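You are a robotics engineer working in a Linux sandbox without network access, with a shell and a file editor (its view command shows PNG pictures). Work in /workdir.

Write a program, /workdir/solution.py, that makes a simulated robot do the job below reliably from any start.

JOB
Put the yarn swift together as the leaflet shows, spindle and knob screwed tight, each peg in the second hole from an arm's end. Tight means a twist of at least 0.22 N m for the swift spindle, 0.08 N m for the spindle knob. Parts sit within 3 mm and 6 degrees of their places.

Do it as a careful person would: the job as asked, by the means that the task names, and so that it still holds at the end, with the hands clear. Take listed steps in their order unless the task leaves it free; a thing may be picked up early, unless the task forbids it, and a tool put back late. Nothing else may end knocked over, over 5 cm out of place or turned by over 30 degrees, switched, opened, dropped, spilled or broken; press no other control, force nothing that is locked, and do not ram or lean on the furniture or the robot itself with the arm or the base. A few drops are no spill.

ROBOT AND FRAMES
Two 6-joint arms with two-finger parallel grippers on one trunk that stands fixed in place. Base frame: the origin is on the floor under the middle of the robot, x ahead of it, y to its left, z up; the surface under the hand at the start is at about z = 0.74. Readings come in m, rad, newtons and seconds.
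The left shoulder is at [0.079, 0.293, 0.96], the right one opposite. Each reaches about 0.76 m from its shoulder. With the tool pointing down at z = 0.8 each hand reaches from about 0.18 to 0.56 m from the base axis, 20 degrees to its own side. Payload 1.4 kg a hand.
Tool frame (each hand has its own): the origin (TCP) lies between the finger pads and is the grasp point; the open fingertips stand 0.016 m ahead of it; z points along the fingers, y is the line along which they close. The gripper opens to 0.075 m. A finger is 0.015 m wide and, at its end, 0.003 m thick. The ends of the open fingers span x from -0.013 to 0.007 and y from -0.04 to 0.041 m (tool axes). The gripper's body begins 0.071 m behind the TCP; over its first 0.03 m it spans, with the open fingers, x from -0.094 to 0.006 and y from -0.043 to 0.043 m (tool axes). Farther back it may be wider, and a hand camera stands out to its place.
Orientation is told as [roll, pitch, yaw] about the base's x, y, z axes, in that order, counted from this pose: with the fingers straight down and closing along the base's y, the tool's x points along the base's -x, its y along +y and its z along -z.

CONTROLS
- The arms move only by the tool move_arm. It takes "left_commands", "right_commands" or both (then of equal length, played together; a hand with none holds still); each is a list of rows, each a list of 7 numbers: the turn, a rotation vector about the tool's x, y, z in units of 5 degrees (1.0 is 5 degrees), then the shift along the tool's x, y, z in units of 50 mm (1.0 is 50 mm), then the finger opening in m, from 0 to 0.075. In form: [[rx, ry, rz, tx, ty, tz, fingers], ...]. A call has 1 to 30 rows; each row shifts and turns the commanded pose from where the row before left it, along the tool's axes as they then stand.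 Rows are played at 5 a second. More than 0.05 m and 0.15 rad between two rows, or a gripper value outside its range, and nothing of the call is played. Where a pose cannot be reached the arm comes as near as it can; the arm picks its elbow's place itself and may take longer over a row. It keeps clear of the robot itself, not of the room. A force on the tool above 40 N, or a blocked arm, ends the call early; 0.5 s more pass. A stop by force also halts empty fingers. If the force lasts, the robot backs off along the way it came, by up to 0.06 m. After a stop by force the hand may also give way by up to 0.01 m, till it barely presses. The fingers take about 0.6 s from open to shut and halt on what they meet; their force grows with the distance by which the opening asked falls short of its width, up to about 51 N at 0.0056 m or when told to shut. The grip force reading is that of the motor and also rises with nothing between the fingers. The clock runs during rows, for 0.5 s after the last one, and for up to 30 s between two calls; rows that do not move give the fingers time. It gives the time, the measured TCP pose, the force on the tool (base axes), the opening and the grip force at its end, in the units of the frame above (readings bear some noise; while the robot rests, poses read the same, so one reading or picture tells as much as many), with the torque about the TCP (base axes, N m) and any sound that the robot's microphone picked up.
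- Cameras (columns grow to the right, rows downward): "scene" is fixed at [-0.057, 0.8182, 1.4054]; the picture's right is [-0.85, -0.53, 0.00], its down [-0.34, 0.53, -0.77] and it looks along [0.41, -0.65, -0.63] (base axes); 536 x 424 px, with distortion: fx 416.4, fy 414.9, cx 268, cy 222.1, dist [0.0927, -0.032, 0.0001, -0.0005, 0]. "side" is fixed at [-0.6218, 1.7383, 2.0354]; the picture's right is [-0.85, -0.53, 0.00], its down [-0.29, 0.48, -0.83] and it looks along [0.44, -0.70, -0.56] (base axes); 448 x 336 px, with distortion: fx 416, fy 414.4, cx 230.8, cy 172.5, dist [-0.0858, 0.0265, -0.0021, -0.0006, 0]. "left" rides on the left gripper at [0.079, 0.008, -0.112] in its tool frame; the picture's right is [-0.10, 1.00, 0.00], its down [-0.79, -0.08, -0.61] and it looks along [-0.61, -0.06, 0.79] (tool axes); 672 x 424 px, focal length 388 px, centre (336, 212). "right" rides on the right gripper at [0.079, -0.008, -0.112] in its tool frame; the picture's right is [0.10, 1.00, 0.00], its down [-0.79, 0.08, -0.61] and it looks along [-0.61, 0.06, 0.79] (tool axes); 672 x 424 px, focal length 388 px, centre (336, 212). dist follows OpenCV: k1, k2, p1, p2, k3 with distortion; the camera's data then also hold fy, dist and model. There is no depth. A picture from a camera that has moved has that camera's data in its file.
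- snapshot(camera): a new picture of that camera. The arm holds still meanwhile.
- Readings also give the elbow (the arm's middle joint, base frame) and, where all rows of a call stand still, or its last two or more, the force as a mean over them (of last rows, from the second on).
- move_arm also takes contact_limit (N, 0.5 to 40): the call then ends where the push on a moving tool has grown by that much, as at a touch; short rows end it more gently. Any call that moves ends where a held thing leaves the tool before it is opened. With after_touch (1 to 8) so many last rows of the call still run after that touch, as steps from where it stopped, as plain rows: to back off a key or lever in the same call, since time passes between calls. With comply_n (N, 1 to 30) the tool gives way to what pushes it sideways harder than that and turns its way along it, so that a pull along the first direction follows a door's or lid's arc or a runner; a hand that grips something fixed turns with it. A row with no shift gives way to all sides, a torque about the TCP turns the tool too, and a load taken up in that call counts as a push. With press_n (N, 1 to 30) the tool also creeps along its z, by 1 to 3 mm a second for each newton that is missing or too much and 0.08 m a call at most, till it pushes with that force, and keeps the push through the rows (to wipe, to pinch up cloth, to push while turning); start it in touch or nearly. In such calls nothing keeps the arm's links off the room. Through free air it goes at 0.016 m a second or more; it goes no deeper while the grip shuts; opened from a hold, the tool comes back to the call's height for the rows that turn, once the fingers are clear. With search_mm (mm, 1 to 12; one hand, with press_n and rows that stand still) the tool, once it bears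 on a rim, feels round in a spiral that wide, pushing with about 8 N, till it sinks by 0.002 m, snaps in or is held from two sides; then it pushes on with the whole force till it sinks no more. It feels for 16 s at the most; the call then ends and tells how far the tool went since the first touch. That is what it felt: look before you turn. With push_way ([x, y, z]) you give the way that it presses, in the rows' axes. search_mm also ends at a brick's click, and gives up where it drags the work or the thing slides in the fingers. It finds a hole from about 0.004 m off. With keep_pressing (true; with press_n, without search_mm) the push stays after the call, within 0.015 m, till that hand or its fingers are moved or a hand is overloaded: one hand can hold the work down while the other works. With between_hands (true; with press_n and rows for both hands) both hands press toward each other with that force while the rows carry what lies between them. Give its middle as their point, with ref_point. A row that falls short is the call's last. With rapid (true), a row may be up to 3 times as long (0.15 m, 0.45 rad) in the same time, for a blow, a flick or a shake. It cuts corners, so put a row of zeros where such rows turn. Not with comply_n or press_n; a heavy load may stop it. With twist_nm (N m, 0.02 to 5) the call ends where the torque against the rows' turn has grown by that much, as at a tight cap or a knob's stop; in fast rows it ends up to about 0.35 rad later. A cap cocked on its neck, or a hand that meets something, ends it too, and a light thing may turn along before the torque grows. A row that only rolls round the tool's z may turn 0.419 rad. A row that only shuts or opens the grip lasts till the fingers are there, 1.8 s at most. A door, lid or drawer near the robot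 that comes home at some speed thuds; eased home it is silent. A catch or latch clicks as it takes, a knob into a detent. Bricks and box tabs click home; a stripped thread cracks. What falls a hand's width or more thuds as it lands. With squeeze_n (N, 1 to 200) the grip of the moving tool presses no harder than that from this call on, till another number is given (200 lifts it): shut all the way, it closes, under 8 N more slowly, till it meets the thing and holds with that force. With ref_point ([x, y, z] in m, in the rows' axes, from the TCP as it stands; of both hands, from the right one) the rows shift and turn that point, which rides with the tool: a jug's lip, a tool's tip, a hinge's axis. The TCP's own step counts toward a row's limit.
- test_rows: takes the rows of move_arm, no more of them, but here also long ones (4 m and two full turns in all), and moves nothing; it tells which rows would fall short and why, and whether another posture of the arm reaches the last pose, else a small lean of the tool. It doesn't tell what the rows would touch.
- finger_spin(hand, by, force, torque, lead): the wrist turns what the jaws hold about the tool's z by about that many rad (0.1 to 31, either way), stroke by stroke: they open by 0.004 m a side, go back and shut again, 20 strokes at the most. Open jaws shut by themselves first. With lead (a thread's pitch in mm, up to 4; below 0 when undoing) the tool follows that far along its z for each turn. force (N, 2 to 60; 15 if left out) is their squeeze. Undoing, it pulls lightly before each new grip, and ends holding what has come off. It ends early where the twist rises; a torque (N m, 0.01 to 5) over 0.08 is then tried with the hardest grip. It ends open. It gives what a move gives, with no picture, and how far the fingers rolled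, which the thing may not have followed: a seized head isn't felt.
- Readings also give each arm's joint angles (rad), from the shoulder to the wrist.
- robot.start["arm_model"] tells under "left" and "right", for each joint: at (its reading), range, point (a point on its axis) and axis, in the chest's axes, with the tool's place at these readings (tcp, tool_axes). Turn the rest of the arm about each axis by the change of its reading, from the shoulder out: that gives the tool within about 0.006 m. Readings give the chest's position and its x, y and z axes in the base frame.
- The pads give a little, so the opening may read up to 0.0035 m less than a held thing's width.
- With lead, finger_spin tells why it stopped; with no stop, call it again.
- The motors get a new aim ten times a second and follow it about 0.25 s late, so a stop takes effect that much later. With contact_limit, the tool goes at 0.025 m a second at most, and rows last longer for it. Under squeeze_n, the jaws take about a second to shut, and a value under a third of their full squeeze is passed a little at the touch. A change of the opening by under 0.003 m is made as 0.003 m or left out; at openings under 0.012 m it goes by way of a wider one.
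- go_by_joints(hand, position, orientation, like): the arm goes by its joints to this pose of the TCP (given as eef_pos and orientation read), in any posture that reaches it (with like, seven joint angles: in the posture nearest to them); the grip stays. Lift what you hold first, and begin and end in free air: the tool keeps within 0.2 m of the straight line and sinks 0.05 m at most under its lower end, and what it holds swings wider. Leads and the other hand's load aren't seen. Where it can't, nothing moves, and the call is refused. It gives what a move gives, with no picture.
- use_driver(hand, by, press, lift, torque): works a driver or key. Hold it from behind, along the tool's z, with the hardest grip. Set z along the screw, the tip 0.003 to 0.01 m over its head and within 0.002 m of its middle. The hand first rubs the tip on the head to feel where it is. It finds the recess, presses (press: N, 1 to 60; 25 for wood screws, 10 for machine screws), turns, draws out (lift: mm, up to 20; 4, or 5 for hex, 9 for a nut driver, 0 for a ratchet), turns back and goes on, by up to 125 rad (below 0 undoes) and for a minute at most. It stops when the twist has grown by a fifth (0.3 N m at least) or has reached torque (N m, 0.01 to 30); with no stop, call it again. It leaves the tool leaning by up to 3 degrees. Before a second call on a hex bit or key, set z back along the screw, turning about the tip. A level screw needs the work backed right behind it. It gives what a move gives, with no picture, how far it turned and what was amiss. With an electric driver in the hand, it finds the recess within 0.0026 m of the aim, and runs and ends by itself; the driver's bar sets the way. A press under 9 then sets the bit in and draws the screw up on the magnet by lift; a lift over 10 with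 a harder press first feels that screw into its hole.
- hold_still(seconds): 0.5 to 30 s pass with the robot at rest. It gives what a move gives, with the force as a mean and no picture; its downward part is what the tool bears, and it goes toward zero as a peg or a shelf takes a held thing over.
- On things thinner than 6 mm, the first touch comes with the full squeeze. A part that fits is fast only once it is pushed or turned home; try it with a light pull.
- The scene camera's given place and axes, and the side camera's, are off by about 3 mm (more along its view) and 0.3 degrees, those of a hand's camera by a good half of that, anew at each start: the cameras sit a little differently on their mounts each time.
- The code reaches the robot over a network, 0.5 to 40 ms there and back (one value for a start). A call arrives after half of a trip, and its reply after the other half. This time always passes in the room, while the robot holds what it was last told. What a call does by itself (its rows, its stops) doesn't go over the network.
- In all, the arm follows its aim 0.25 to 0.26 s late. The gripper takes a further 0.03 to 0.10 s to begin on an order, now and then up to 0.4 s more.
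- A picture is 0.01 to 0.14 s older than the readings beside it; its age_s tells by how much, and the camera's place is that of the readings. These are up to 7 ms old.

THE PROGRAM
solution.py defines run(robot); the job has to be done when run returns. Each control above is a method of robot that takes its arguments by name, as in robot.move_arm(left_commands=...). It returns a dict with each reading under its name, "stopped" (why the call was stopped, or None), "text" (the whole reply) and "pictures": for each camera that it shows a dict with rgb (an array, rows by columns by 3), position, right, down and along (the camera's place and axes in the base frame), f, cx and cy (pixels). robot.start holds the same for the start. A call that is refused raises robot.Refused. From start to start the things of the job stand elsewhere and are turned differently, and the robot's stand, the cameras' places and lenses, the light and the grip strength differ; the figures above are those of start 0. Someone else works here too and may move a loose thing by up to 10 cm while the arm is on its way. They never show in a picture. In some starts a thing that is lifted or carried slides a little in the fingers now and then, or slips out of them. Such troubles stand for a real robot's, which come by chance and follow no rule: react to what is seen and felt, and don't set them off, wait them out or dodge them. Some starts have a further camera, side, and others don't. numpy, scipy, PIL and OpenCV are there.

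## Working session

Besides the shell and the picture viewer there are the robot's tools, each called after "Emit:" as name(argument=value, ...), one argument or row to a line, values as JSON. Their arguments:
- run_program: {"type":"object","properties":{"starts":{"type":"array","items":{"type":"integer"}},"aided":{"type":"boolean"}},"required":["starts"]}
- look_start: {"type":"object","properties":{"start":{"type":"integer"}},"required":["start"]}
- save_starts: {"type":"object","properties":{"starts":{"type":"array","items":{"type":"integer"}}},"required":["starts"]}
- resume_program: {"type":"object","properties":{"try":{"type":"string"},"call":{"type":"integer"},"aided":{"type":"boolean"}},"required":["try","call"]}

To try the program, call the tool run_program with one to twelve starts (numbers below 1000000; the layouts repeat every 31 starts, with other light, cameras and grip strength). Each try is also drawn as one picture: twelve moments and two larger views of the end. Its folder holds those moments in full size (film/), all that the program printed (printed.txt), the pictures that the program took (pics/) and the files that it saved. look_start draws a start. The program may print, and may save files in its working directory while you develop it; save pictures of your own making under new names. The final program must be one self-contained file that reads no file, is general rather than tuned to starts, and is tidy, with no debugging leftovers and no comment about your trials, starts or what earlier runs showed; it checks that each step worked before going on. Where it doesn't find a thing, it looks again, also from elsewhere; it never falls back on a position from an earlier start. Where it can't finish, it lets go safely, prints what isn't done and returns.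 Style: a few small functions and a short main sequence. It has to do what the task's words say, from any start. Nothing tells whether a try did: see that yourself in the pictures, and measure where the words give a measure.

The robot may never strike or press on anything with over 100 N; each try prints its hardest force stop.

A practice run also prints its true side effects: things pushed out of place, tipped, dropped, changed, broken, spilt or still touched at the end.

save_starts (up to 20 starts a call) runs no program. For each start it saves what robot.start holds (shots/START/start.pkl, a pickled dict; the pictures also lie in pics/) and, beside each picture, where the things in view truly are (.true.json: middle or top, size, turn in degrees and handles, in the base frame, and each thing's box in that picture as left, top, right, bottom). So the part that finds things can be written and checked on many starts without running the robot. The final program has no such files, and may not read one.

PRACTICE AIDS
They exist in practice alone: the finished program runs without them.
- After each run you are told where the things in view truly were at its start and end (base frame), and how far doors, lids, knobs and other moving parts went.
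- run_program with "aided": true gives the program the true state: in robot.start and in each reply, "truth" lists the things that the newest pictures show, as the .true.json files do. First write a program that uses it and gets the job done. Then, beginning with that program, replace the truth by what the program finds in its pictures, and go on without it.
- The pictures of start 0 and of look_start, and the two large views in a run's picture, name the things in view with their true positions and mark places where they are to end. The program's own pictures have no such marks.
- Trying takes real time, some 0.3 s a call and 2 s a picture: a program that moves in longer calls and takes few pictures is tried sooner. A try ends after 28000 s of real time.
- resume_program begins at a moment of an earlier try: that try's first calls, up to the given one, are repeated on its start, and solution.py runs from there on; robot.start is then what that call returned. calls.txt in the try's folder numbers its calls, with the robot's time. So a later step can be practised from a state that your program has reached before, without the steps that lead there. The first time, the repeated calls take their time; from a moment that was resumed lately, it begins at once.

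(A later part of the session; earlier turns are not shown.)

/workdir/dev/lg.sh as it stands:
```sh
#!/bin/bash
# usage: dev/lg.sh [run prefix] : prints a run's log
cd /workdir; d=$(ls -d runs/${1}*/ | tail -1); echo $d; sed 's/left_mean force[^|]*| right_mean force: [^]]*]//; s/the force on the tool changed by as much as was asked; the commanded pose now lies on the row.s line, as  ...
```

Emit:
run_program(
  starts=[17,48,7,18,49,12],
  aided=true,
)

```text
start 17: the program ran to its end; ended at 45 s after 44 calls; force stops 0; side effects: none; picture: runs/012_start17/film.png
truly, at the start (base frame, m): lower swift foot middle [0.332, 0.231, 0.752], turned -1.0 degrees; upper swift foot middle [0.481, 0.509, 0.752], turned 179.0 degrees; bearing ring middle [0.566, 0.32, 0.745], turned 154.0 degrees; swift arm middle [0.225, 0.497, 0.748], turned -99.0 degrees; swift arm middle [0.241, -0.016, 0.748], turned -76.0 degrees; yarn peg middle [0.383, -0.028, 0.805], turned -117.0 degrees; yarn peg middle [0.433, -0.054, 0.805], turned -117.0 degrees; yarn peg middle [0.358, -0.077, 0.805], turned -117.0 degrees; yarn peg middle [0.408, -0.103, 0.805], turned -117.0 degrees; swift spindle middle [0.465, 0.009, 0.795], turned -117.0 degrees; spindle knob middle [0.554, 0.142, 0.751], turned -9.0 degrees; red t-shirt middle [0.395, -0.619, 0.742], its own corners (two of the hem, then the upper outer ends) [[0.178, -0.487, 0.742], [0.204, -0.787, 0.743], [0.516, -0.84, 0.743], [0.476, -0.381, 0.743]], the middle of its top edge [0.574, -0.604, 0.742], 100% lying open; peg block middle [0.415, -0.027, 0.755], turned -117.0 degrees; leaflet middle [0.734, 0.23, 0.873], turned -90.0 degrees
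truly, at the end (base frame, m): lower swift foot middle [0.481, 0.096, 0.752], turned -31.0 degrees; upper swift foot middle [0.407, 0.136, 0.771], turned -122.0 degrees; bearing ring middle [0.566, 0.32, 0.745], turned 154.0 degrees; swift arm middle [0.225, 0.497, 0.748], turned -99.0 degrees; swift arm middle [0.241, -0.016, 0.748], turned -76.0 degrees; yarn peg middle [0.383, -0.028, 0.805], turned -117.0 degrees; yarn peg middle [0.433, -0.054, 0.805], turned -117.0 degrees; yarn peg middle [0.358, -0.077, 0.805], turned -117.0 degrees; yarn peg middle [0.408, -0.103, 0.805], turned -117.0 degrees; swift spindle middle [0.465, 0.009, 0.795], turned -117.0 degrees; spindle knob middle [0.531, 0.021, 0.752], turned -147.0 degrees; peg block middle [0.415, -0.027, 0.755], turned -117.0 degrees; leaflet middle [0.734, 0.23, 0.873], turned -90.0 degrees; red t-shirt middle [0.395, -0.619, 0.742], its own corners (two of the hem, then the upper outer ends) [[0.178, -0.487, 0.742], [0.204, -0.787, 0.743], [0.516, -0.84, 0.743], [0.476, -0.381, 0.743]], the middle of its top edge [0.574, -0.604, 0.742], 100% lying open

start 48: the program ran to its end; ended at 55 s after 47 calls; force stops 0; side effects: none; picture: runs/012_start48/film.png
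truly, at the start (base frame, m): lower swift foot middle [0.332, 0.231, 0.752], turned -1.0 degrees; upper swift foot middle [0.481, 0.509, 0.752], turned 179.0 degrees; bearing ring middle [0.566, 0.32, 0.745], turned 154.0 degrees; swift arm middle [0.225, 0.497, 0.748], turned -99.0 degrees; swift arm middle [0.241, -0.016, 0.748], turned -76.0 degrees; yarn peg middle [0.383, -0.028, 0.805], turned -117.0 degrees; yarn peg middle [0.433, -0.054, 0.805], turned -117.0 degrees; yarn peg middle [0.358, -0.077, 0.805], turned -117.0 degrees; yarn peg middle [0.408, -0.103, 0.805], turned -117.0 degrees; swift spindle middle [0.465, 0.009, 0.795], turned -117.0 degrees; spindle knob middle [0.554, 0.142, 0.751], turned -9.0 degrees; red t-shirt middle [0.395, -0.619, 0.742], its own corners (two of the hem, then the upper outer ends) [[0.178, -0.487, 0.742], [0.204, -0.787, 0.743], [0.516, -0.84, 0.743], [0.476, -0.381, 0.743]], the middle of its top edge [0.574, -0.604, 0.742], 100% lying open; peg block middle [0.415, -0.027, 0.755], turned -117.0 degrees; leaflet middle [0.734, 0.23, 0.873], turned -90.0 degrees
truly, at the end (base frame, m): lower swift foot middle [0.393, 0.141, 0.752], turned -30.0 degrees; upper swift foot middle [0.391, 0.142, 0.763], turned -121.0 degrees; bearing ring middle [0.566, 0.32, 0.745], turned 154.0 degrees; swift arm middle [0.225, 0.497, 0.748], turned -99.0 degrees; swift arm middle [0.241, -0.016, 0.748], turned -76.0 degrees; yarn peg middle [0.383, -0.028, 0.805], turned -117.0 degrees; yarn peg middle [0.433, -0.054, 0.805], turned -117.0 degrees; yarn peg middle [0.358, -0.077, 0.805], turned -117.0 degrees; yarn peg middle [0.408, -0.103, 0.805], turned -117.0 degrees; swift spindle middle [0.465, 0.009, 0.795], turned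 -117.0 degrees; spindle knob middle [0.554, 0.142, 0.751], turned -9.0 degrees; peg block middle [0.415, -0.027, 0.755], turned -117.0 degrees; red t-shirt middle [0.395, -0.619, 0.742], its own corners (two of the hem, then the upper outer ends) [[0.178, -0.487, 0.742], [0.204, -0.787, 0.743], [0.516, -0.84, 0.743], [0.476, -0.381, 0.743]], the middle of its top edge [0.574, -0.604, 0.742], 100% lying open; leaflet middle [0.734, 0.23, 0.873], turned -90.0 degrees

start 7: the program ran to its end; ended at 448 s after 102 calls; force stops 0; side effects: none; picture: runs/012_start7/film.png
truly, at the start (base frame, m): lower swift foot middle [0.386, 0.078, 0.752], turned -5.0 degrees; upper swift foot middle [0.471, 0.327, 0.752], turned 145.0 degrees; bearing ring middle [0.353, -0.047, 0.745], turned -10.0 degrees; swift arm middle [0.239, 0.34, 0.748], turned -82.0 degrees; swift arm middle [0.251, -0.18, 0.748], turned -98.0 degrees; yarn peg middle [0.443, -0.252, 0.805], turned -65.0 degrees; yarn peg middle [0.494, -0.228, 0.805], turned -65.0 degrees; yarn peg middle [0.467, -0.302, 0.805], turned -65.0 degrees; yarn peg middle [0.517, -0.278, 0.805], turned -65.0 degrees; swift spindle middle [0.498, -0.083, 0.757], turned -15.0 degrees; spindle knob middle [0.565, -0.011, 0.751], turned -7.0 degrees; red t-shirt middle [0.395, -0.77, 0.742], its own corners (two of the hem, then the upper outer ends) [[0.177, -0.637, 0.742], [0.204, -0.937, 0.743], [0.516, -0.99, 0.743], [0.475, -0.531, 0.743]], the middle of its top edge [0.574, -0.754, 0.742], 100% lying open; peg block middle [0.462, -0.227, 0.755], turned -65.0 degrees; leaflet middle [0.718, 0.019, 0.873], turned -88.0 degrees
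truly, at the end (base frame, m): lower swift foot middle [0.413, 0.074, 0.752], turned -75.0 degrees; upper swift foot middle [0.413, 0.074, 0.752], turned 16.0 degrees; bearing ring middle [0.287, 0.076, 0.745], turned 38.0 degrees; swift arm middle [0.239, 0.34, 0.748], turned -82.0 degrees; swift arm middle [0.245, -0.179, 0.748], turned -95.0 degrees; yarn peg middle [0.443, -0.252, 0.805], turned -65.0 degrees; yarn peg middle [0.494, -0.228, 0.805], turned -65.0 degrees; yarn peg middle [0.467, -0.302, 0.805], turned -65.0 degrees; yarn peg middle [0.517, -0.278, 0.805], turned -65.0 degrees; swift spindle middle [0.413, 0.074, 0.789], turned -14.0 degrees; spindle knob middle [0.565, -0.011, 0.751], turned -7.0 degrees; peg block middle [0.462, -0.227, 0.755], turned -65.0 degrees; red t-shirt middle [0.395, -0.77, 0.742], its own corners (two of the hem, then the upper outer ends) [[0.177, -0.637, 0.742], [0.204, -0.937, 0.743], [0.516, -0.99, 0.743], [0.475, -0.531, 0.743]], the middle of its top edge [0.574, -0.754, 0.742], 100% lying open; leaflet middle [0.718, 0.019, 0.873], turned -88.0 degrees

start 18: the program ran to its end; ended at 120 s after 115 calls; force stops 0; side effects: none; picture: runs/012_start18/film.png
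truly, at the start (base frame, m): lower swift foot middle [0.357, 0.18, 0.752], turned -2.0 degrees; upper swift foot middle [0.417, 0.399, 0.752], turned -57.0 degrees; bearing ring middle [0.495, -0.162, 0.745], turned 56.0 degrees; swift arm middle [0.234, 0.445, 0.748], turned -102.0 degrees; swift arm middle [0.272, -0.103, 0.748], turned -81.0 degrees; yarn peg middle [0.364, -0.151, 0.805], turned -92.0 degrees; yarn peg middle [0.42, -0.153, 0.805], turned -92.0 degrees; yarn peg middle [0.362, -0.206, 0.805], turned -92.0 degrees; yarn peg middle [0.418, -0.208, 0.805], turned -92.0 degrees; swift spindle middle [0.485, -0.032, 0.757], turned 153.0 degrees; spindle knob middle [0.474, 0.078, 0.751], turned -2.0 degrees; peg block middle [0.393, -0.137, 0.755], turned -92.0 degrees; leaflet middle [0.719, 0.106, 0.873], turned -86.0 degrees
truly, at the end (base frame, m):

start 49: the program ran to its end; ended at 128 s after 119 calls; force stops 0; side effects: none; picture: runs/012_start49/film.png
truly, at the start (base frame, m): lower swift foot middle [0.357, 0.18, 0.752], turned -2.0 degrees; upper swift foot middle [0.417, 0.399, 0.752], turned -57.0 degrees; bearing ring middle [0.495, -0.162, 0.745], turned 56.0 degrees; swift arm middle [0.234, 0.445, 0.748], turned -102.0 degrees; swift arm middle [0.272, -0.103, 0.748], turned -81.0 degrees; yarn peg middle [0.364, -0.151, 0.805], turned -92.0 degrees; yarn peg middle [0.42, -0.153, 0.805], turned -92.0 degrees; yarn peg middle [0.362, -0.206, 0.805], turned -92.0 degrees; yarn peg middle [0.418, -0.208, 0.805], turned -92.0 degrees; swift spindle middle [0.485, -0.032, 0.757], turned 153.0 degrees; spindle knob middle [0.474, 0.078, 0.751], turned -2.0 degrees; peg block middle [0.393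, -0.137, 0.755], turned -92.0 degrees; leaflet middle [0.719, 0.106, 0.873], turned -86.0 degrees
truly, at the end (base frame, m): lower swift foot middle [0.383, 0.084, 0.752], turned -31.0 degrees; upper swift foot middle [0.383, 0.084, 0.752], turned -121.0 degrees; bearing ring middle [0.495, -0.162, 0.745], turned 56.0 degrees; swift arm middle [0.234, 0.445, 0.748], turned -102.0 degrees; swift arm middle [0.27, -0.104, 0.748], turned -80.0 degrees; yarn peg middle [0.364, -0.151, 0.805], turned -92.0 degrees; yarn peg middle [0.42, -0.153, 0.805], turned -92.0 degrees; yarn peg middle [0.362, -0.206, 0.805], turned -92.0 degrees; yarn peg middle [0.418, -0.208, 0.805], turned -92.0 degrees; swift spindle middle [0.303, 0.074, 0.757], turned -24.0 degrees; spindle knob middle [0.474, 0.078, 0.751], turned -2.0 degrees; peg block middle [0.393, -0.137, 0.755], turned -92.0 degrees; leaflet middle [0.719, 0.106, 0.873], turned -86.0 degrees

start 12: the program ran to its end; ended at 48 s after 45 calls; force stops 0; side effects: none; picture: runs/012_start12/film.png
truly, at the start (base frame, m): lower swift foot middle [0.405, 0.13, 0.752], turned 0.0 degrees; upper swift foot middle [0.4, 0.428, 0.752], turned -93.0 degrees; bearing ring middle [0.464, 0.215, 0.745], turned -78.0 degrees; swift arm middle [0.234, 0.397, 0.748], turned -82.0 degrees; swift arm middle [0.312, -0.153, 0.748], turned -101.0 degrees; yarn peg middle [0.465, -0.157, 0.805], turned -90.0 degrees; yarn peg middle [0.521, -0.157, 0.805], turned -90.0 degrees; yarn peg middle [0.465, -0.212, 0.805], turned -90.0 degrees; yarn peg middle [0.521, -0.212, 0.805], turned -90.0 degrees; swift spindle middle [0.54, 0.077, 0.757], turned -95.0 degrees; spindle knob middle [0.475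, -0.01, 0.751], turned -78.0 degrees; red t-shirt middle [0.395, -0.719, 0.742], its own corners (two of the hem, then the upper outer ends) [[0.178, -0.587, 0.742], [0.204, -0.887, 0.743], [0.516, -0.94, 0.743], [0.476, -0.481, 0.743]], the middle of its top edge [0.575, -0.704, 0.742], 100% lying open
truly, at the end (base frame, m): lower swift foot middle [0.38, 0.128, 0.752], turned 14.0 degrees; upper swift foot middle [0.377, 0.117, 0.767], turned 103.0 degrees; bearing ring middle [0.464, 0.215, 0.745], turned -78.0 degrees; swift arm middle [0.234, 0.397, 0.748], turned -82.0 degrees; swift arm middle [0.312, -0.153, 0.748], turned -101.0 degrees; yarn peg middle [0.465, -0.157, 0.805], turned -90.0 degrees; yarn peg middle [0.521, -0.157, 0.805], turned -90.0 degrees; yarn peg middle [0.465, -0.212, 0.805], turned -90.0 degrees; yarn peg middle [0.521, -0.212, 0.805], turned -90.0 degrees; swift spindle middle [0.522, 0.062, 0.757], turned -148.0 degrees; spindle knob middle [0.475, -0.01, 0.751], turned -78.0 degrees; peg block middle [0.492, -0.142, 0.755], turned -90.0 degrees; leaflet middle [0.698, 0.097, 0.873], turned -95.0 degrees; red t-shirt middle [0.395, -0.719, 0.742], its own corners (two of the hem, then the upper outer ends) [[0.178, -0.587, 0.742], [0.204, -0.887, 0.743], [0.516, -0.94, 0.743], [0.476, -0.481, 0.743]], the middle of its top edge [0.575, -0.704, 0.742], 100% lying open
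```

```bash
cd /workdir; dev/lg.sh 012_start7 260
```

```text
runs/012_start7/
 look 0 left Lfoot(8,-13,4|3.7) Ufoot(1,-2,1|0.3) block(-2,0,1|0.2) peg(-0,-1,0|0.0) ring Uarm knob peg. peg. spindle
 look 1 right Uarm(18,-31,-25|5.0) block(-0,-1,1|0.4) spindle knob.
site [0.41 0.06 0.75] 0.0
PLAN lower foot 0.5 left [0.   0.3  0.   0.04 0.  ]
   #3 7.8s r 16r  [0.1607,-0.5755,0.9492] F [-0.3,-0.9,1.4] M [0.0,-0.02,-0.01] g 0.0750 0 
   #4 10.8s l 10r  [0.3805,0.0683,0.8185] F [-0.3,-1.1,0.1] M [0.0,0.02,0.02] g 0.0640 0 
 look 2 left Lfoot ring Ufoot spindle block knob
   #6 12.3s l 3r  [0.3866,0.0663,0.7711] F [-0.5,-0.6,1.3] M [0.0,0.01,0.0] g 0.0640 0 
 look 3 left Lfoot(0,1,-1|0.2) spindle block Ufoot ring knob.
   #8 13.4s l 1r  [0.3852,0.0687,0.7636] F [0.0,-0.9,0.6] M [0.03,0.04,0.0] g 0.0640 0 
   #9 14.2s l 1r  [0.3869,0.0687,0.7634] F [0.3,-0.8,-0.1] M [0.01,0.03,-0.02] g 0.0640 0 
   #10 15.4s l 1r  [0.3869,0.0691,0.7632] F [-0.4,-0.3,0.0] M [0.05,-0.03,-0.03] g 0.0437 59 
   #11 16.7s l 4r  [0.3811,0.0717,0.7881] F [1.4,-0.8,-2.1] M [-0.02,0.04,0.05] g 0.0437 59 
 look 4 left Lfoot Ufoot(0,-0,1|0.1) spindle(-0,-1,1|0.1) block ring
   #13 19.1s l 4r  [0.4059,0.0508,0.7817] F [-0.8,-0.2,-1.1] M [0.02,0.02,-0.02] g 0.0437 59 
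 look 5 left Lfoot spindle Ufoot ring block
   #15 20.8s l 3r  [0.4094,0.0481,0.7637] F [-0.1,-0.5,0.7] M [0.1,0.22,-0.03] g 0.0437 59 
   #16 22.1s l 1r  [0.4106,0.0471,0.7649] F [-1.1,-0.3,0.3] M [0.0,0.05,-0.01] g 0.0577 0 
   #17 23.4s l 4r  [0.4051,0.046,0.8131] F [0.6,-0.5,-0.6] M [-0.02,-0.01,-0.02] g 0.0577 0 
 look 6 left Lfoot(-1,1,0|0.1) spindle Ufoot block knob ring
PLAN upper foot 1.5 left [3.14 0.3  0.05 0.04 0.  ]
   #19 27.6s l 13r  [0.5114,0.2974,0.8182] F [0.6,-0.5,-0.7] M [-0.02,0.0,0.0] g 0.0637 0 
 look 7 left Ufoot(-2,5,-3|0.3) Lfoot spindle(-2,0,0|0.2) block.
   #21 29.0s l 3r  [0.515,0.2973,0.7711] F [0.5,0.9,1.0] M [0.01,0.01,0.0] g 0.0637 0 
 look 8 left Ufoot Lfoot spindle
   #23 29.9s l 1r  [0.5149,0.2973,0.763] F [1.7,1.0,-0.5] M [-0.01,0.05,-0.04] g 0.0637 0 
   #24 31.1s l 1r  [0.5145,0.2972,0.7619] F [-0.8,1.1,0.5] M [-0.09,0.0,-0.05] g 0.0437 59 
   #25 32.5s l 4r  [0.5099,0.2975,0.785] F [0.9,-0.3,-1.7] M [-0.1,-0.06,-0.03] g 0.0437 58 
 look 9 left Ufoot Lfoot spindle knob
   #27 36.0s l 11r  [0.3844,-0.0058,0.7966] F [-1.0,0.5,-0.9] M [-0.09,0.06,-0.01] g 0.0437 59 
 look 10 left Uarm(1,-4,2|0.2) Lfoot Ufoot spindle ring. block
   #29 37.3s l 1r  [0.3975,-0.0051,0.7842] F [-0.2,-0.5,-1.3] M [-0.12,0.0,0.03] g 0.0437 59 
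 look 11 left Uarm Lfoot Ufoot spindle block ring.
   #31 38.5s l 1r  [0.4025,-0.0064,0.7884] F [-1.5,1.3,-2.0] M [-0.1,0.01,-0.02] g 0.0437 59 
   #32 39.2s l 1r  [0.4007,-0.0047,0.7843] F [1.5,-2.2,-2.8] M [-0.05,-0.01,0.01] g 0.0437 59 
   #33 41.0s l 6r  [0.4041,-0.001,0.7733] F [-2.1,-0.2,-1.8] M [-0.12,-0.04,0.02] g 0.0437 59 
 look 12 left Lfoot Uarm(-0,-0,1|0.1) Ufoot spindle block. ring.
>> upper foot lap1 off [-9.3 -0.5 10.1] tilt [-0.1  7.1] yaw -0.1 true [0.401,0.06,0.762] y90 est-true [-0.3  0.2  0. ]
   #35 43.5s l 7r  [0.4129,-0.0021,0.7642] F [-1.4,0.4,2.9] M [-0.25,-0.1,0.02] g 0.0437 59 
 look 13 left Lfoot Uarm Ufoot spindle(-1,-1,0|0.2) block
>> upper foot lap2 off [-0.2 -0.5 -0.3] tilt [-0.   0.5] yaw 0.1 true [0.411,0.061,0.752] y90 est-true [-0.4 -0.6 -0.4]
   #37 44.8s l 1r  [0.414,-0.0005,0.7648] F [1.6,-1.6,-0.7] M [-0.02,-0.01,-0.01] g 0.0577 0 
   #38 46.1s l 4r  [0.4142,0.009,0.8124] F [-0.2,-0.3,-0.9] M [-0.01,-0.02,0.02] g 0.0577 0 
 look 14 left Uarm Lfoot Ufoot block knob spindle ring peg.
>> upper foot left off [0.3 0.3 0.5] tilt [0.1 0.1] yaw -0.0 true [0.411,0.061,0.752] y90 est-true [-0.2  0.5  0.3]
== checkpoint feet call 39
PLAN spindle inf None None
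PLAN relay 1.9 [0.35 0.26 0.76] right [ 0.    0.5  -0.04  0.01  0.  ]
   #40 56.2s l 22r  [0.1616,0.57,0.9515] F [-0.1,0.2,0.3] M [0.04,-0.05,-0.01] g 0.0577 0 
   #41 62.1s r 24r  [0.4629,-0.0724,0.8233] F [0.0,-0.1,0.6] M [0.03,0.01,0.01] g 0.0283 0 
 look 15 right block(-18,21,-2|2.3) Lfoot(2,-1,-2|0.4) spindle peg peg Ufoot. knob(-1,1,1|0.1)
   #43 64.0s r 3r  [0.4575,-0.0575,0.7805] F [-0.5,-1.6,0.1] M [-0.01,0.04,0.01] g 0.0283 0 
 look 16 right block(-2,1,0|0.2) spindle(1,3,-0|1.1) Lfoot peg(-1,-0,1|0.1) Ufoot(-1,-0,-1|0.1) knob peg.
   #45 65.2s r 1r  [0.4543,-0.0545,0.7744] F [-0.2,0.0,0.7] M [-0.03,0.01,0.0] g 0.0283 0 
   #46 65.9s r 1r  [0.4536,-0.0533,0.7736] F [0.4,1.0,0.5] M [-0.02,0.04,-0.03] g 0.0283 0 
   #47 66.7s r 1r  [0.453,-0.053,0.7728] F [0.4,-0.6,0.9] M [0.01,0.01,0.0] g 0.0063 59 
   #48 68.0s r 4r  [0.4477,-0.0567,0.7981] F [-0.4,-0.5,-0.5] M [0.01,-0.03,0.02] g 0.0063 59 
 look 17 right block(1,0,2|0.0) Lfoot peg Ufoot knob peg spindle.
   #50 74.6s r 25r  [0.3337,0.2306,0.8044] F [-0.8,-0.6,0.0] M [-0.06,0.05,-0.02] g 0.0063 59 
 look 18 right Larm(-13,7,-2|0.6) Ufoot(-1,1,1|0.5) spindle.
   #52 76.8s r 5r  [0.3226,0.2403,0.7809] F [-1.4,-0.6,0.9] M [0.01,0.03,0.0] g 0.0063 59 
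   #53 77.5s r 1r  [0.3246,0.241,0.782] F [0.2,2.5,-1.0] M [-0.04,0.01,-0.02] g 0.0203 0 
   #54 78.8s r 4r  [0.3189,0.2316,0.8253] F [0.0,0.9,-0.7] M [0.01,0.01,-0.02] g 0.0203 0 
 look 19 right Larm spindle(3,-2,-0|0.0) Ufoot
PLAN spindle 0.8 left [ 0.   -0.8   0.03  0.01  0.  ]
   #56 86.6s r 30r  [0.3476,-0.5429,0.9437] F [1.5,-1.1,-0.1] M [-0.01,0.0,-0.01] g 0.0203 0 
   #57 88.5s r 7r  [0.1562,-0.5855,0.9501] F [0.1,-0.6,0.3] M [0.0,0.01,0.04] g 0.0203 0 
   #58 92.2s l 13r  [0.3552,0.3123,0.7995] F [1.6,0.5,-0.3] M [0.02,0.0,-0.02] g 0.0277 0 
 look 20 left Larm(-3,0,0|0.9) spindle Ufoot(0,0,1|0.2)
   #60 93.6s l 3r  [0.3508,0.2929,0.7643] F [-1.0,-0.2,1.4] M [0.17,-0.09,0.05] g 0.0277 0 
 look 21 left Larm spindle Ufoot
   #62 94.5s l 1r  [0.351,0.2931,0.7641] F [-3.5,-0.1,7.6] M [0.72,-0.3,0.21] g 0.0274 0 
   #63 95.2s l 1r  [0.3511,0.2932,0.7644] F [-2.3,0.5,11.6] M [1.12,-0.34,0.17] g 0.0276 0 
   #64 96.5s l 1r  [0.3525,0.2932,0.7659] F [-1.1,0.0,7.1] M [0.7,-0.13,-0.06] g 0.0049 59 
   #65 97.8s l 4r  [0.3515,0.2932,0.7854] F [0.4,0.9,-0.2] M [-0.03,-0.02,0.0] g 0.0049 59 
 look 22 left Larm spindle(-0,0,1|1.9) Ufoot
   #67 105.2s l 30r  [0.4052,0.1286,0.8716] F [0.1,-0.6,0.0] M [0.03,0.02,0.02] g 0.0048 59 
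   #68 107.3s l 8r  [0.4178,0.0699,0.8664] F [1.1,0.2,0.5] M [0.03,0.05,0.01] g 0.0048 59 
 look 23 left Uarm(-1,1,-1|0.2) block spindle Lfoot Ufoot knob ring peg peg peg peg
   #70 108.7s l 1r  [0.4138,0.0686,0.8503] F [0.1,-0.1,0.5] M [0.02,0.04,0.01] g 0.0048 59 
 look 24 left Uarm Lfoot spindle block Ufoot knob ring peg peg peg peg
   #72 110.0s l 1r  [0.415,0.0668,0.8492] F [0.8,-0.1,0.1] M [0.0,-0.01,0.04] g 0.0048 59 
   #73 110.7s l 1r  [0.4135,0.0676,0.8476] F [0.6,0.5,-0.3] M [0.0,-0.03,0.01] g 0.0048 59 
   #74 111.5s l 1r  [0.4135,0.0678,0.8475] F [-1.2,0.8,-0.9] M [0.01,-0.02,-0.03] g 0.0048 59 
>> spindle hover 0 off [-1.   0.3  1.6] tilt [0.  0.1]  true [0.41,0.062,0.81] y71 est-true [-0.1 -1.2  0.2]
   #75 112.6s l 3r  [0.4152,0.0671,0.8405] F [-1.0,0.8,-0.6] M [0.02,0.02,0.02] g 0.0048 59 
 look 25 left Lfoot(0,1,0|0.2) Uarm spindle block Ufoot knob ring peg peg peg peg
>> spindle pressed off [ 0.5 -1.3 -5.5] tilt [ 0.  -0.2]  true [0.411,0.06,0.803] y72 est-true [ 0.2 -0.3  0.1]
   #77 114.2s l 2r  [0.4149,0.0673,0.8339] F [-0.1,0.9,0.2] M [-0.06,0.06,0.0] g 0.0048 59 
 look 26 left Lfoot Uarm spindle block Ufoot knob ring peg peg peg peg
>> spindle home off [-0.1 -0.9  8.1] tilt [ 0.  -0.1]  true [0.411,0.06,0.797] y72 est-true [-0.3  0.1 -0.2]
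   #79 116.1s l 1r  [0.4155,0.0664,0.8341] F [-0.3,0.1,0.1] M [0.02,0.02,0.0] g 0.0188 0 
   #80 117.4s l 4r  [0.4137,0.0845,0.8734] F [-0.4,0.3,0.6] M [0.04,0.0,0.04] g 0.0188 0 
 look 27 left Uarm block spindle(-1,1,-1|0.4) Lfoot Ufoot knob ring peg peg peg peg.
>> spindle left off [-0.1 -1.   7.4] tilt [-0.  -0.1]  true [0.411,0.061,0.796] y72 est-true [-0.3 -1.   0. ]
== checkpoint spindle_in call 81
   #82 121.5s l 14r  [0.4113,0.0522,0.8468] F [-0.3,0.0,0.4] M [-0.01,-0.01,-0.02] g 0.0538 0 
 look 28 left Ufoot(1,-1,1|0.2) Lfoot spindle block ring knob peg peg Uarm
   #84 123.3s l 3r  [0.4111,0.0498,0.7976] F [-0.1,-0.5,0.8] M [0.0,0.04,0.03] g 0.0538 0 
 look 29 left Ufoot Lfoot spindle! ring block peg. knob. peg. spindle
   #86 124.5s l 1r  [0.4111,0.05,0.7912] F [-0.2,0.5,0.6] M [0.03,0.0,0.03] g 0.0538 0 
   #87 206.0s l finger_spin {'by': 20,'force': 20,'torque': 0.3,'lead': 1.25} [0.4112,0.0473,0.7941] F [0.1,1.2,-0.2] M [0.0,0.01,0.04] g 0.0750 0  | fingers rolled: 12.305 | strokes: 6
   #88 206.7s l go_by_joints {'position': [0.4112,0.0473,0.7941],'orientation': [0.037,0.002,-2.313],'like': [0.726,0.745,0.0,1.56,0.799,1.573,-1.588]} [0.4109,0.0469,0.7942] F [0.0,0.6,0.9] M [0.01,0.01,0.04] g 0.0750 0 
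 look 30 left Lfoot(0,1,0|0.8) Ufoot spindle! ring Larm(-1,-0,1|0.1) Uarm block! spindle! block!
>> spindle screwed off [ 0.2 -0.2  7.7] tilt [-0.2 -0.4]  true [0.411,0.062,0.794] y94 est-true [ 0.6 -0.2  2.3]
   #90 276.6s l finger_spin {'by': 20,'force': 20,'torque': 0.3,'lead': 1.25} [0.4121,0.0479,0.7964] F [0.0,-0.9,0.2] M [-0.01,-0.04,0.0] g 0.0750 0  | fingers rolled: 9.425 | strokes: 4
   #91 277.3s l go_by_joints {'position': [0.4121,0.0479,0.7964],'orientation': [0.05,-0.008,-2.318],'like': [0.719,0.73,0.0,1.578,0.784,1.56,-1.599]} [0.4117,0.0471,0.7966] F [-0.2,-0.2,-0.6] M [-0.04,0.02,0.01] g 0.0750 0 
 look 31 left Lfoot Ufoot spindle! ring Uarm Larm block spindle!
>> spindle screwed off [ 0.2 -0.2  7.7] tilt [-0.2 -0.4]  true [0.412,0.062,0.792] y-84 est-true [-0.2 -0.4  4.1]
   #93 352.9s l finger_spin {'by': 20,'force': 20,'torque': 0.3,'lead': 1.25} [0.4165,0.0517,0.8017] F [-1.1,0.8,0.2] M [-0.02,0.01,0.03] g 0.0746 0  | fingers rolled: 5.149 | strokes: 4
   #94 353.6s l go_by_joints {'position': [0.4165,0.0517,0.8017],'orientation': [0.05,-0.016,-2.314],'like': [0.703,0.723,0.0,1.564,0.805,1.553,-1.611]} [0.4161,0.0512,0.8018] F [-0.2,-0.3,-0.4] M [0.0,0.01,-0.04] g 0.0746 0 
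 look 32 left Lfoot Ufoot spindle! ring Uarm Larm block peg. spindle!
>> spindle screwed off [ 0.2 -0.2  7.7] tilt [-0.2 -0.4]  true [0.412,0.063,0.791] y-19 est-true [ 0.5 -0.9  5.1]
   #96 436.7s l finger_spin {'by': 20,'force': 20,'torque': 0.3,'lead': 1.25} [0.4171,0.061,0.7967] F [0.4,1.7,-0.3] M [0.0,-0.02,-0.01] g 0.0517 0  | fingers rolled: 11.816 | strokes: 7 | stopped: the twist at the wrist rose to the torque asked for
   #97 437.4s l go_by_joints {'position': [0.4171,0.061,0.7967],'orientation': [0.009,-0.017,-0.766],'like': [0.609,0.92,0.0,1.223,0.979,1.576,-0.159]} [0.4174,0.0611,0.7968] F [-0.5,0.8,0.2] M [0.0,0.02,0.01] g 0.0517 0 
 look 33 left Lfoot! Ufoot! spindle(2,11,-8|0.6) ring! block(0,-1,2|0.2) Uarm. Lfoot! Ufoot! ring!
>> spindle screwed off [ 0.4  1.3 -0.4] tilt [-0.4 -0.1]  true [0.413,0.074,0.789] y-14 est-true [ 0.9 -1.9 -1.1]
   #99 441.4s l 4r  [0.4164,0.0618,0.8424] F [-3.2,1.2,-0.4] M [-0.03,-0.05,-0.02] g 0.0575 0 
 look 34 left Lfoot! Ufoot! spindle Uarm(-6,1,1|3.1) ring! knob(1,-0,1|0.1) block(1,-0,-1|0.1) Lfoot! Ufoot! ring!
== checkpoint spindle call 100
PLAN ring 1.0 left [0.   0.45 0.   0.03 0.  ]
   #101 447.6s l 16r  [0.3332,-0.0626,0.8183] F [0.2,0.6,-0.1] M [0.0,0.01,-0.04] g 0.0496 0 
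 look 35 left Ufoot! Lfoot! block(-0,1,-1|0.2) spindle(-0,1,2|0.1) ring! peg peg peg knob peg Ufoot! Lfoot! ring!
TROUBLE the ring is not where it was
== checkpoint trouble call 102
```

```bash
cd /workdir; for s in 17 48 12; do dev/lg.sh 012_start$s 230 | sed -n '/PLAN upper/,$p'; done
```

```text
PLAN upper foot 1.6 left [3.14 0.3  0.05 0.04 0.  ]
   #18 23.0s l 12r  [0.5244,0.5122,0.8177] F [-1.8,-0.3,-0.6] M [-0.01,-0.01,0.03] g 0.0638 0 
 look 7 left 
   #20 24.2s l 3r  [0.5306,0.5083,0.7731] F [-1.0,-0.4,0.7] M [0.01,0.05,0.01] g 0.0638 0 
 look 8 left 
   #22 25.0s l 1r  [0.5291,0.5067,0.7632] F [-1.0,-0.6,-0.5] M [0.0,0.0,-0.02] g 0.0638 0 
   #23 25.7s l 1r  [0.5312,0.5079,0.7623] F [1.4,0.9,0.1] M [-0.04,0.01,0.01] g 0.0638 0 
   #24 27.0s l 1r  [0.5316,0.508,0.7618] F [-0.1,0.5,0.1] M [0.01,0.03,0.0] g 0.0439 54 
   #25 28.3s l 4r  [0.5286,0.5059,0.784] F [0.2,0.3,-2.3] M [0.02,-0.11,-0.02] g 0.0439 54 
 look 9 left 
   #27 33.1s l 18r  [0.4485,0.1725,0.7933] F [1.3,0.3,-1.8] M [0.07,-0.02,-0.05] g 0.0439 54 
 look 10 left 
   #29 33.9s l 1r  [0.4355,0.1774,0.7803] F [3.0,-0.8,-2.1] M [0.07,0.01,-0.01] g 0.0439 53 
 look 11 left 
   #31 34.7s l 1r  [0.4352,0.1796,0.7821] F [1.2,-0.6,-2.5] M [0.05,-0.03,-0.01] g 0.0439 54 
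   #32 35.4s l 1r  [0.4369,0.1786,0.7851] F [0.6,-0.1,-2.3] M [0.07,-0.08,-0.01] g 0.0439 54 
   #33 37.4s l 7r  [0.4342,0.1752,0.7835] F [0.8,0.7,6.1] M [-0.03,0.27,-0.02] g 0.0438 53 
 look 12 left 
>> upper foot lap1 off [ 9.8 -6.3 23.3] tilt [-5.  -6.5] yaw -0.7 true [0.407,0.137,0.777] y-122 est-true [ 1.2 -4.5 -1.7]
   #35 39.2s l 5r  [0.4463,0.1725,0.7914] F [-0.7,0.2,-1.6] M [0.09,-0.06,0.0] g 0.0438 53 
 look 13 left 
   #37 40.0s l 1r  [0.4357,0.1791,0.7807] F [1.1,-0.2,-0.9] M [0.11,0.0,0.02] g 0.0438 54 
 look 14 left 
   #39 40.9s l 1r  [0.4375,0.1783,0.7856] F [1.4,-0.6,-1.4] M [0.08,-0.06,-0.03] g 0.0438 54 
   #40 42.8s l 7r  [0.4339,0.1743,0.7835] F [-0.4,-0.2,6.7] M [0.0,0.27,-0.03] g 0.0438 53 
 look 15 left 
>> upper foot lap1 off [ 9.7 -7.4 23.4] tilt [-5.2 -6.6] yaw -0.4 true [0.407,0.136,0.777] y-122 est-true [ 1.1 -4.6 -1.6]
   #42 44.1s l 1r  [0.4354,0.1732,0.7871] F [0.2,-0.2,-0.8] M [0.01,0.01,0.02] g 0.0578 0 
   #43 45.4s l 4r  [0.4304,0.1687,0.8382] F [1.0,0.0,-1.0] M [0.05,0.01,0.01] g 0.0578 0 
 look 16 left 
>> upper foot left off [11.2 -8.5 27.2] tilt [-5.9 -7.3] yaw -1.1 true [0.407,0.136,0.771] y-122 est-true [ 2.6 -5.7  8.2]
TROUBLE not in
== checkpoint trouble call 44
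PLAN upper foot 1.6 left [3.14 0.3  0.05 0.04 0.  ]
   #19 26.2s l 12r  [0.5281,0.5096,0.8159] F [-3.8,-2.0,-0.5] M [0.02,0.01,0.02] g 0.0638 0 
 look 7 left Ufoot(-2,6,1|0.5) ring
   #21 27.6s l 3r  [0.5283,0.509,0.7694] F [-1.7,-0.4,0.7] M [0.03,0.04,0.05] g 0.0638 0 
 look 8 left Ufoot ring
   #23 28.5s l 1r  [0.5316,0.5102,0.7661] F [2.2,1.6,-0.4] M [-0.02,0.03,0.0] g 0.0638 0 
   #24 29.4s l 1r  [0.5299,0.5116,0.765] F [0.6,0.4,-0.9] M [0.03,-0.02,0.06] g 0.0638 0 
   #25 30.7s l 1r  [0.529,0.5118,0.7643] F [2.2,0.2,0.6] M [-0.05,0.23,0.02] g 0.0438 54 
   #26 32.0s l 4r  [0.5239,0.5101,0.7851] F [-0.8,0.4,-1.6] M [0.04,-0.1,0.04] g 0.0438 54 
 look 9 left Ufoot ring
   #28 37.1s l 18r  [0.4438,0.1701,0.7952] F [-0.2,0.3,-0.7] M [0.06,-0.05,-0.01] g 0.0438 54 
 look 10 left Lfoot Ufoot knob ring
   #30 38.4s l 1r  [0.4292,0.1756,0.7806] F [1.0,0.0,-2.3] M [0.1,-0.03,0.01] g 0.0438 54 
 look 11 left Lfoot Ufoot knob ring.
   #32 39.8s l 1r  [0.4319,0.1752,0.7866] F [0.6,-1.2,-3.1] M [0.08,-0.06,0.01] g 0.0438 54 
   #33 41.7s l 7r  [0.4287,0.1714,0.784] F [-0.8,-0.6,4.2] M [-0.07,0.02,-0.05] g 0.0438 54 
 look 12 left Lfoot Ufoot knob ring
>> upper foot lap1 off [10.1 -6.2 19.9] tilt [-4.7 -6.8] yaw -0.3 true [0.403,0.134,0.773] y-121 est-true [ 1.3 -0.2 -1.4]
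   #35 43.9s l 5r  [0.4411,0.1699,0.7933] F [-0.6,0.5,-1.9] M [0.07,-0.07,0.03] g 0.0438 54 
 look 13 left Lfoot(0,1,1|0.1) Ufoot knob ring
   #37 45.0s l 1r  [0.4322,0.1759,0.7837] F [-0.1,-0.5,-1.4] M [0.05,-0.05,0.04] g 0.0438 54 
 look 14 left Lfoot Ufoot knob ring
   #39 46.1s l 1r  [0.4329,0.1752,0.7861] F [0.7,0.2,-2.2] M [0.08,-0.08,-0.02] g 0.0438 54 
   #40 46.9s l 1r  [0.4312,0.1766,0.7863] F [1.5,0.1,-1.6] M [0.05,-0.01,-0.03] g 0.0438 54 
   #41 49.0s l 8r  [0.4272,0.1749,0.7748] F [1.9,-1.6,-3.2] M [0.07,-0.04,0.03] g 0.0438 54 
 look 15 left Lfoot Ufoot knob ring
>> upper foot lap1 off [ 8.8 -3.7 10.2] tilt [-4.3 -6.4] yaw 0.5 true [0.402,0.137,0.763] y-120 est-true [ 0.9 -0.6 -1.1]
   #43 51.4s l 7r  [0.418,0.1792,0.7731] F [-2.8,-0.8,4.5] M [-0.04,0.19,-0.03] g 0.0438 54 
 look 16 left Lfoot(-1,-1,-1|0.1) Ufoot knob ring
>> upper foot lap2 off [-1.1  2.1 10.6] tilt [-0.8 -0.3] yaw -0.0 true [0.392,0.142,0.764] y-120 est-true [ 0.7 -0.2 -1.7]
   #45 53.5s l 1r  [0.4174,0.1803,0.7741] F [1.5,-0.7,-0.9] M [0.06,0.04,0.01] g 0.0577 0 
   #46 54.9s l 4r  [0.4156,0.1756,0.824] F [0.3,-0.5,0.5] M [0.01,-0.03,-0.06] g 0.0577 0 
 look 17 left Lfoot Ufoot(1,1,1|1.9) knob ring
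>> upper foot left off [-0.4  4.  12.5] tilt [ 0.4 -1.1] yaw -0.9 true [0.391,0.142,0.763] y-121 est-true [2.5 1.7 1.2]
TROUBLE not in
== checkpoint trouble call 47
PLAN upper foot 1.4 left [3.14 0.3  0.05 0.04 0.  ]
   #19 24.0s l 13r  [0.4021,0.4683,0.8125] F [-2.6,-1.1,0.0] M [0.02,-0.03,-0.01] g 0.0638 0 
 look 7 left 
   #21 25.2s l 3r  [0.4034,0.4763,0.7695] F [-1.5,0.8,1.0] M [-0.04,0.01,-0.03] g 0.0638 0 
 look 8 left 
   #23 26.0s l 1r  [0.4013,0.4774,0.7608] F [0.6,0.1,0.6] M [0.0,0.01,0.01] g 0.0638 0 
   #24 27.2s l 1r  [0.4017,0.4783,0.7606] F [0.4,-1.2,1.5] M [0.04,-0.05,0.12] g 0.0442 51 
   #25 28.5s l 4r  [0.3969,0.4774,0.7855] F [1.1,0.8,-3.3] M [0.05,-0.04,-0.01] g 0.0439 50 
 look 9 left 
   #27 35.8s l 30r  [0.3809,0.0901,0.843] F [-1.2,1.2,-1.7] M [-0.06,-0.05,-0.01] g 0.0439 49 
   #28 37.3s l 5r  [0.3678,0.0628,0.7933] F [-0.2,-0.2,-1.4] M [-0.02,0.0,0.01] g 0.0439 50 
 look 10 left 
   #30 38.1s l 1r  [0.3779,0.0663,0.7816] F [-1.4,1.3,-0.5] M [-0.08,-0.01,0.02] g 0.0439 49 
 look 11 left 
   #32 38.8s l 1r  [0.3801,0.0655,0.7825] F [-0.3,-0.4,-1.9] M [-0.06,0.0,0.03] g 0.0439 49 
   #33 39.5s l 1r  [0.3822,0.0657,0.7835] F [-1.2,1.0,-2.4] M [-0.09,0.0,0.02] g 0.0439 50 
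   #34 41.5s l 7r  [0.3857,0.0711,0.7782] F [-0.7,1.0,1.2] M [0.11,0.04,0.03] g 0.0438 49 
 look 12 left 
>> upper foot lap1 off [-7.4 -1.9 17.7] tilt [-2.   6.9] yaw 0.2 true [0.377,0.115,0.771] y104 est-true [-5.5  3.8 -1.3]
   #36 43.1s l 4r  [0.3664,0.0626,0.7883] F [0.6,-0.1,-1.6] M [-0.05,-0.02,-0.05] g 0.0438 49 
 look 13 left 
   #38 43.8s l 1r  [0.379,0.0651,0.7871] F [-1.5,0.3,-0.9] M [-0.06,-0.02,0.02] g 0.0438 48 
 look 14 left 
   #40 44.6s l 1r  [0.3817,0.0657,0.7825] F [-1.5,0.6,-1.2] M [-0.09,-0.01,-0.03] g 0.0438 49 
   #41 46.3s l 6r  [0.3841,0.072,0.7764] F [-1.7,-0.1,0.9] M [0.05,0.06,0.0] g 0.0438 48 
 look 15 left 
>> upper foot lap1 off [-9.4 -1.  16.9] tilt [-0.9  7. ] yaw 0.8 true [0.376,0.117,0.771] y104 est-true [-6.5  2.7 -2.1]
   #43 47.1s l 1r  [0.3864,0.0713,0.7788] F [0.2,-0.5,-0.2] M [-0.03,0.02,0.02] g 0.0578 0 
   #44 48.2s l 3r  [0.3885,0.0783,0.8261] F [-1.2,-0.2,-0.4] M [-0.01,-0.03,0.0] g 0.0578 0 
 look 16 left 
>> upper foot left off [-7.1 -1.7 19.3] tilt [-0.8  6.6] yaw 0.8 true [0.377,0.117,0.767] y103 est-true [-5.1  2.   4.3]
TROUBLE not in
== checkpoint trouble call 45
```

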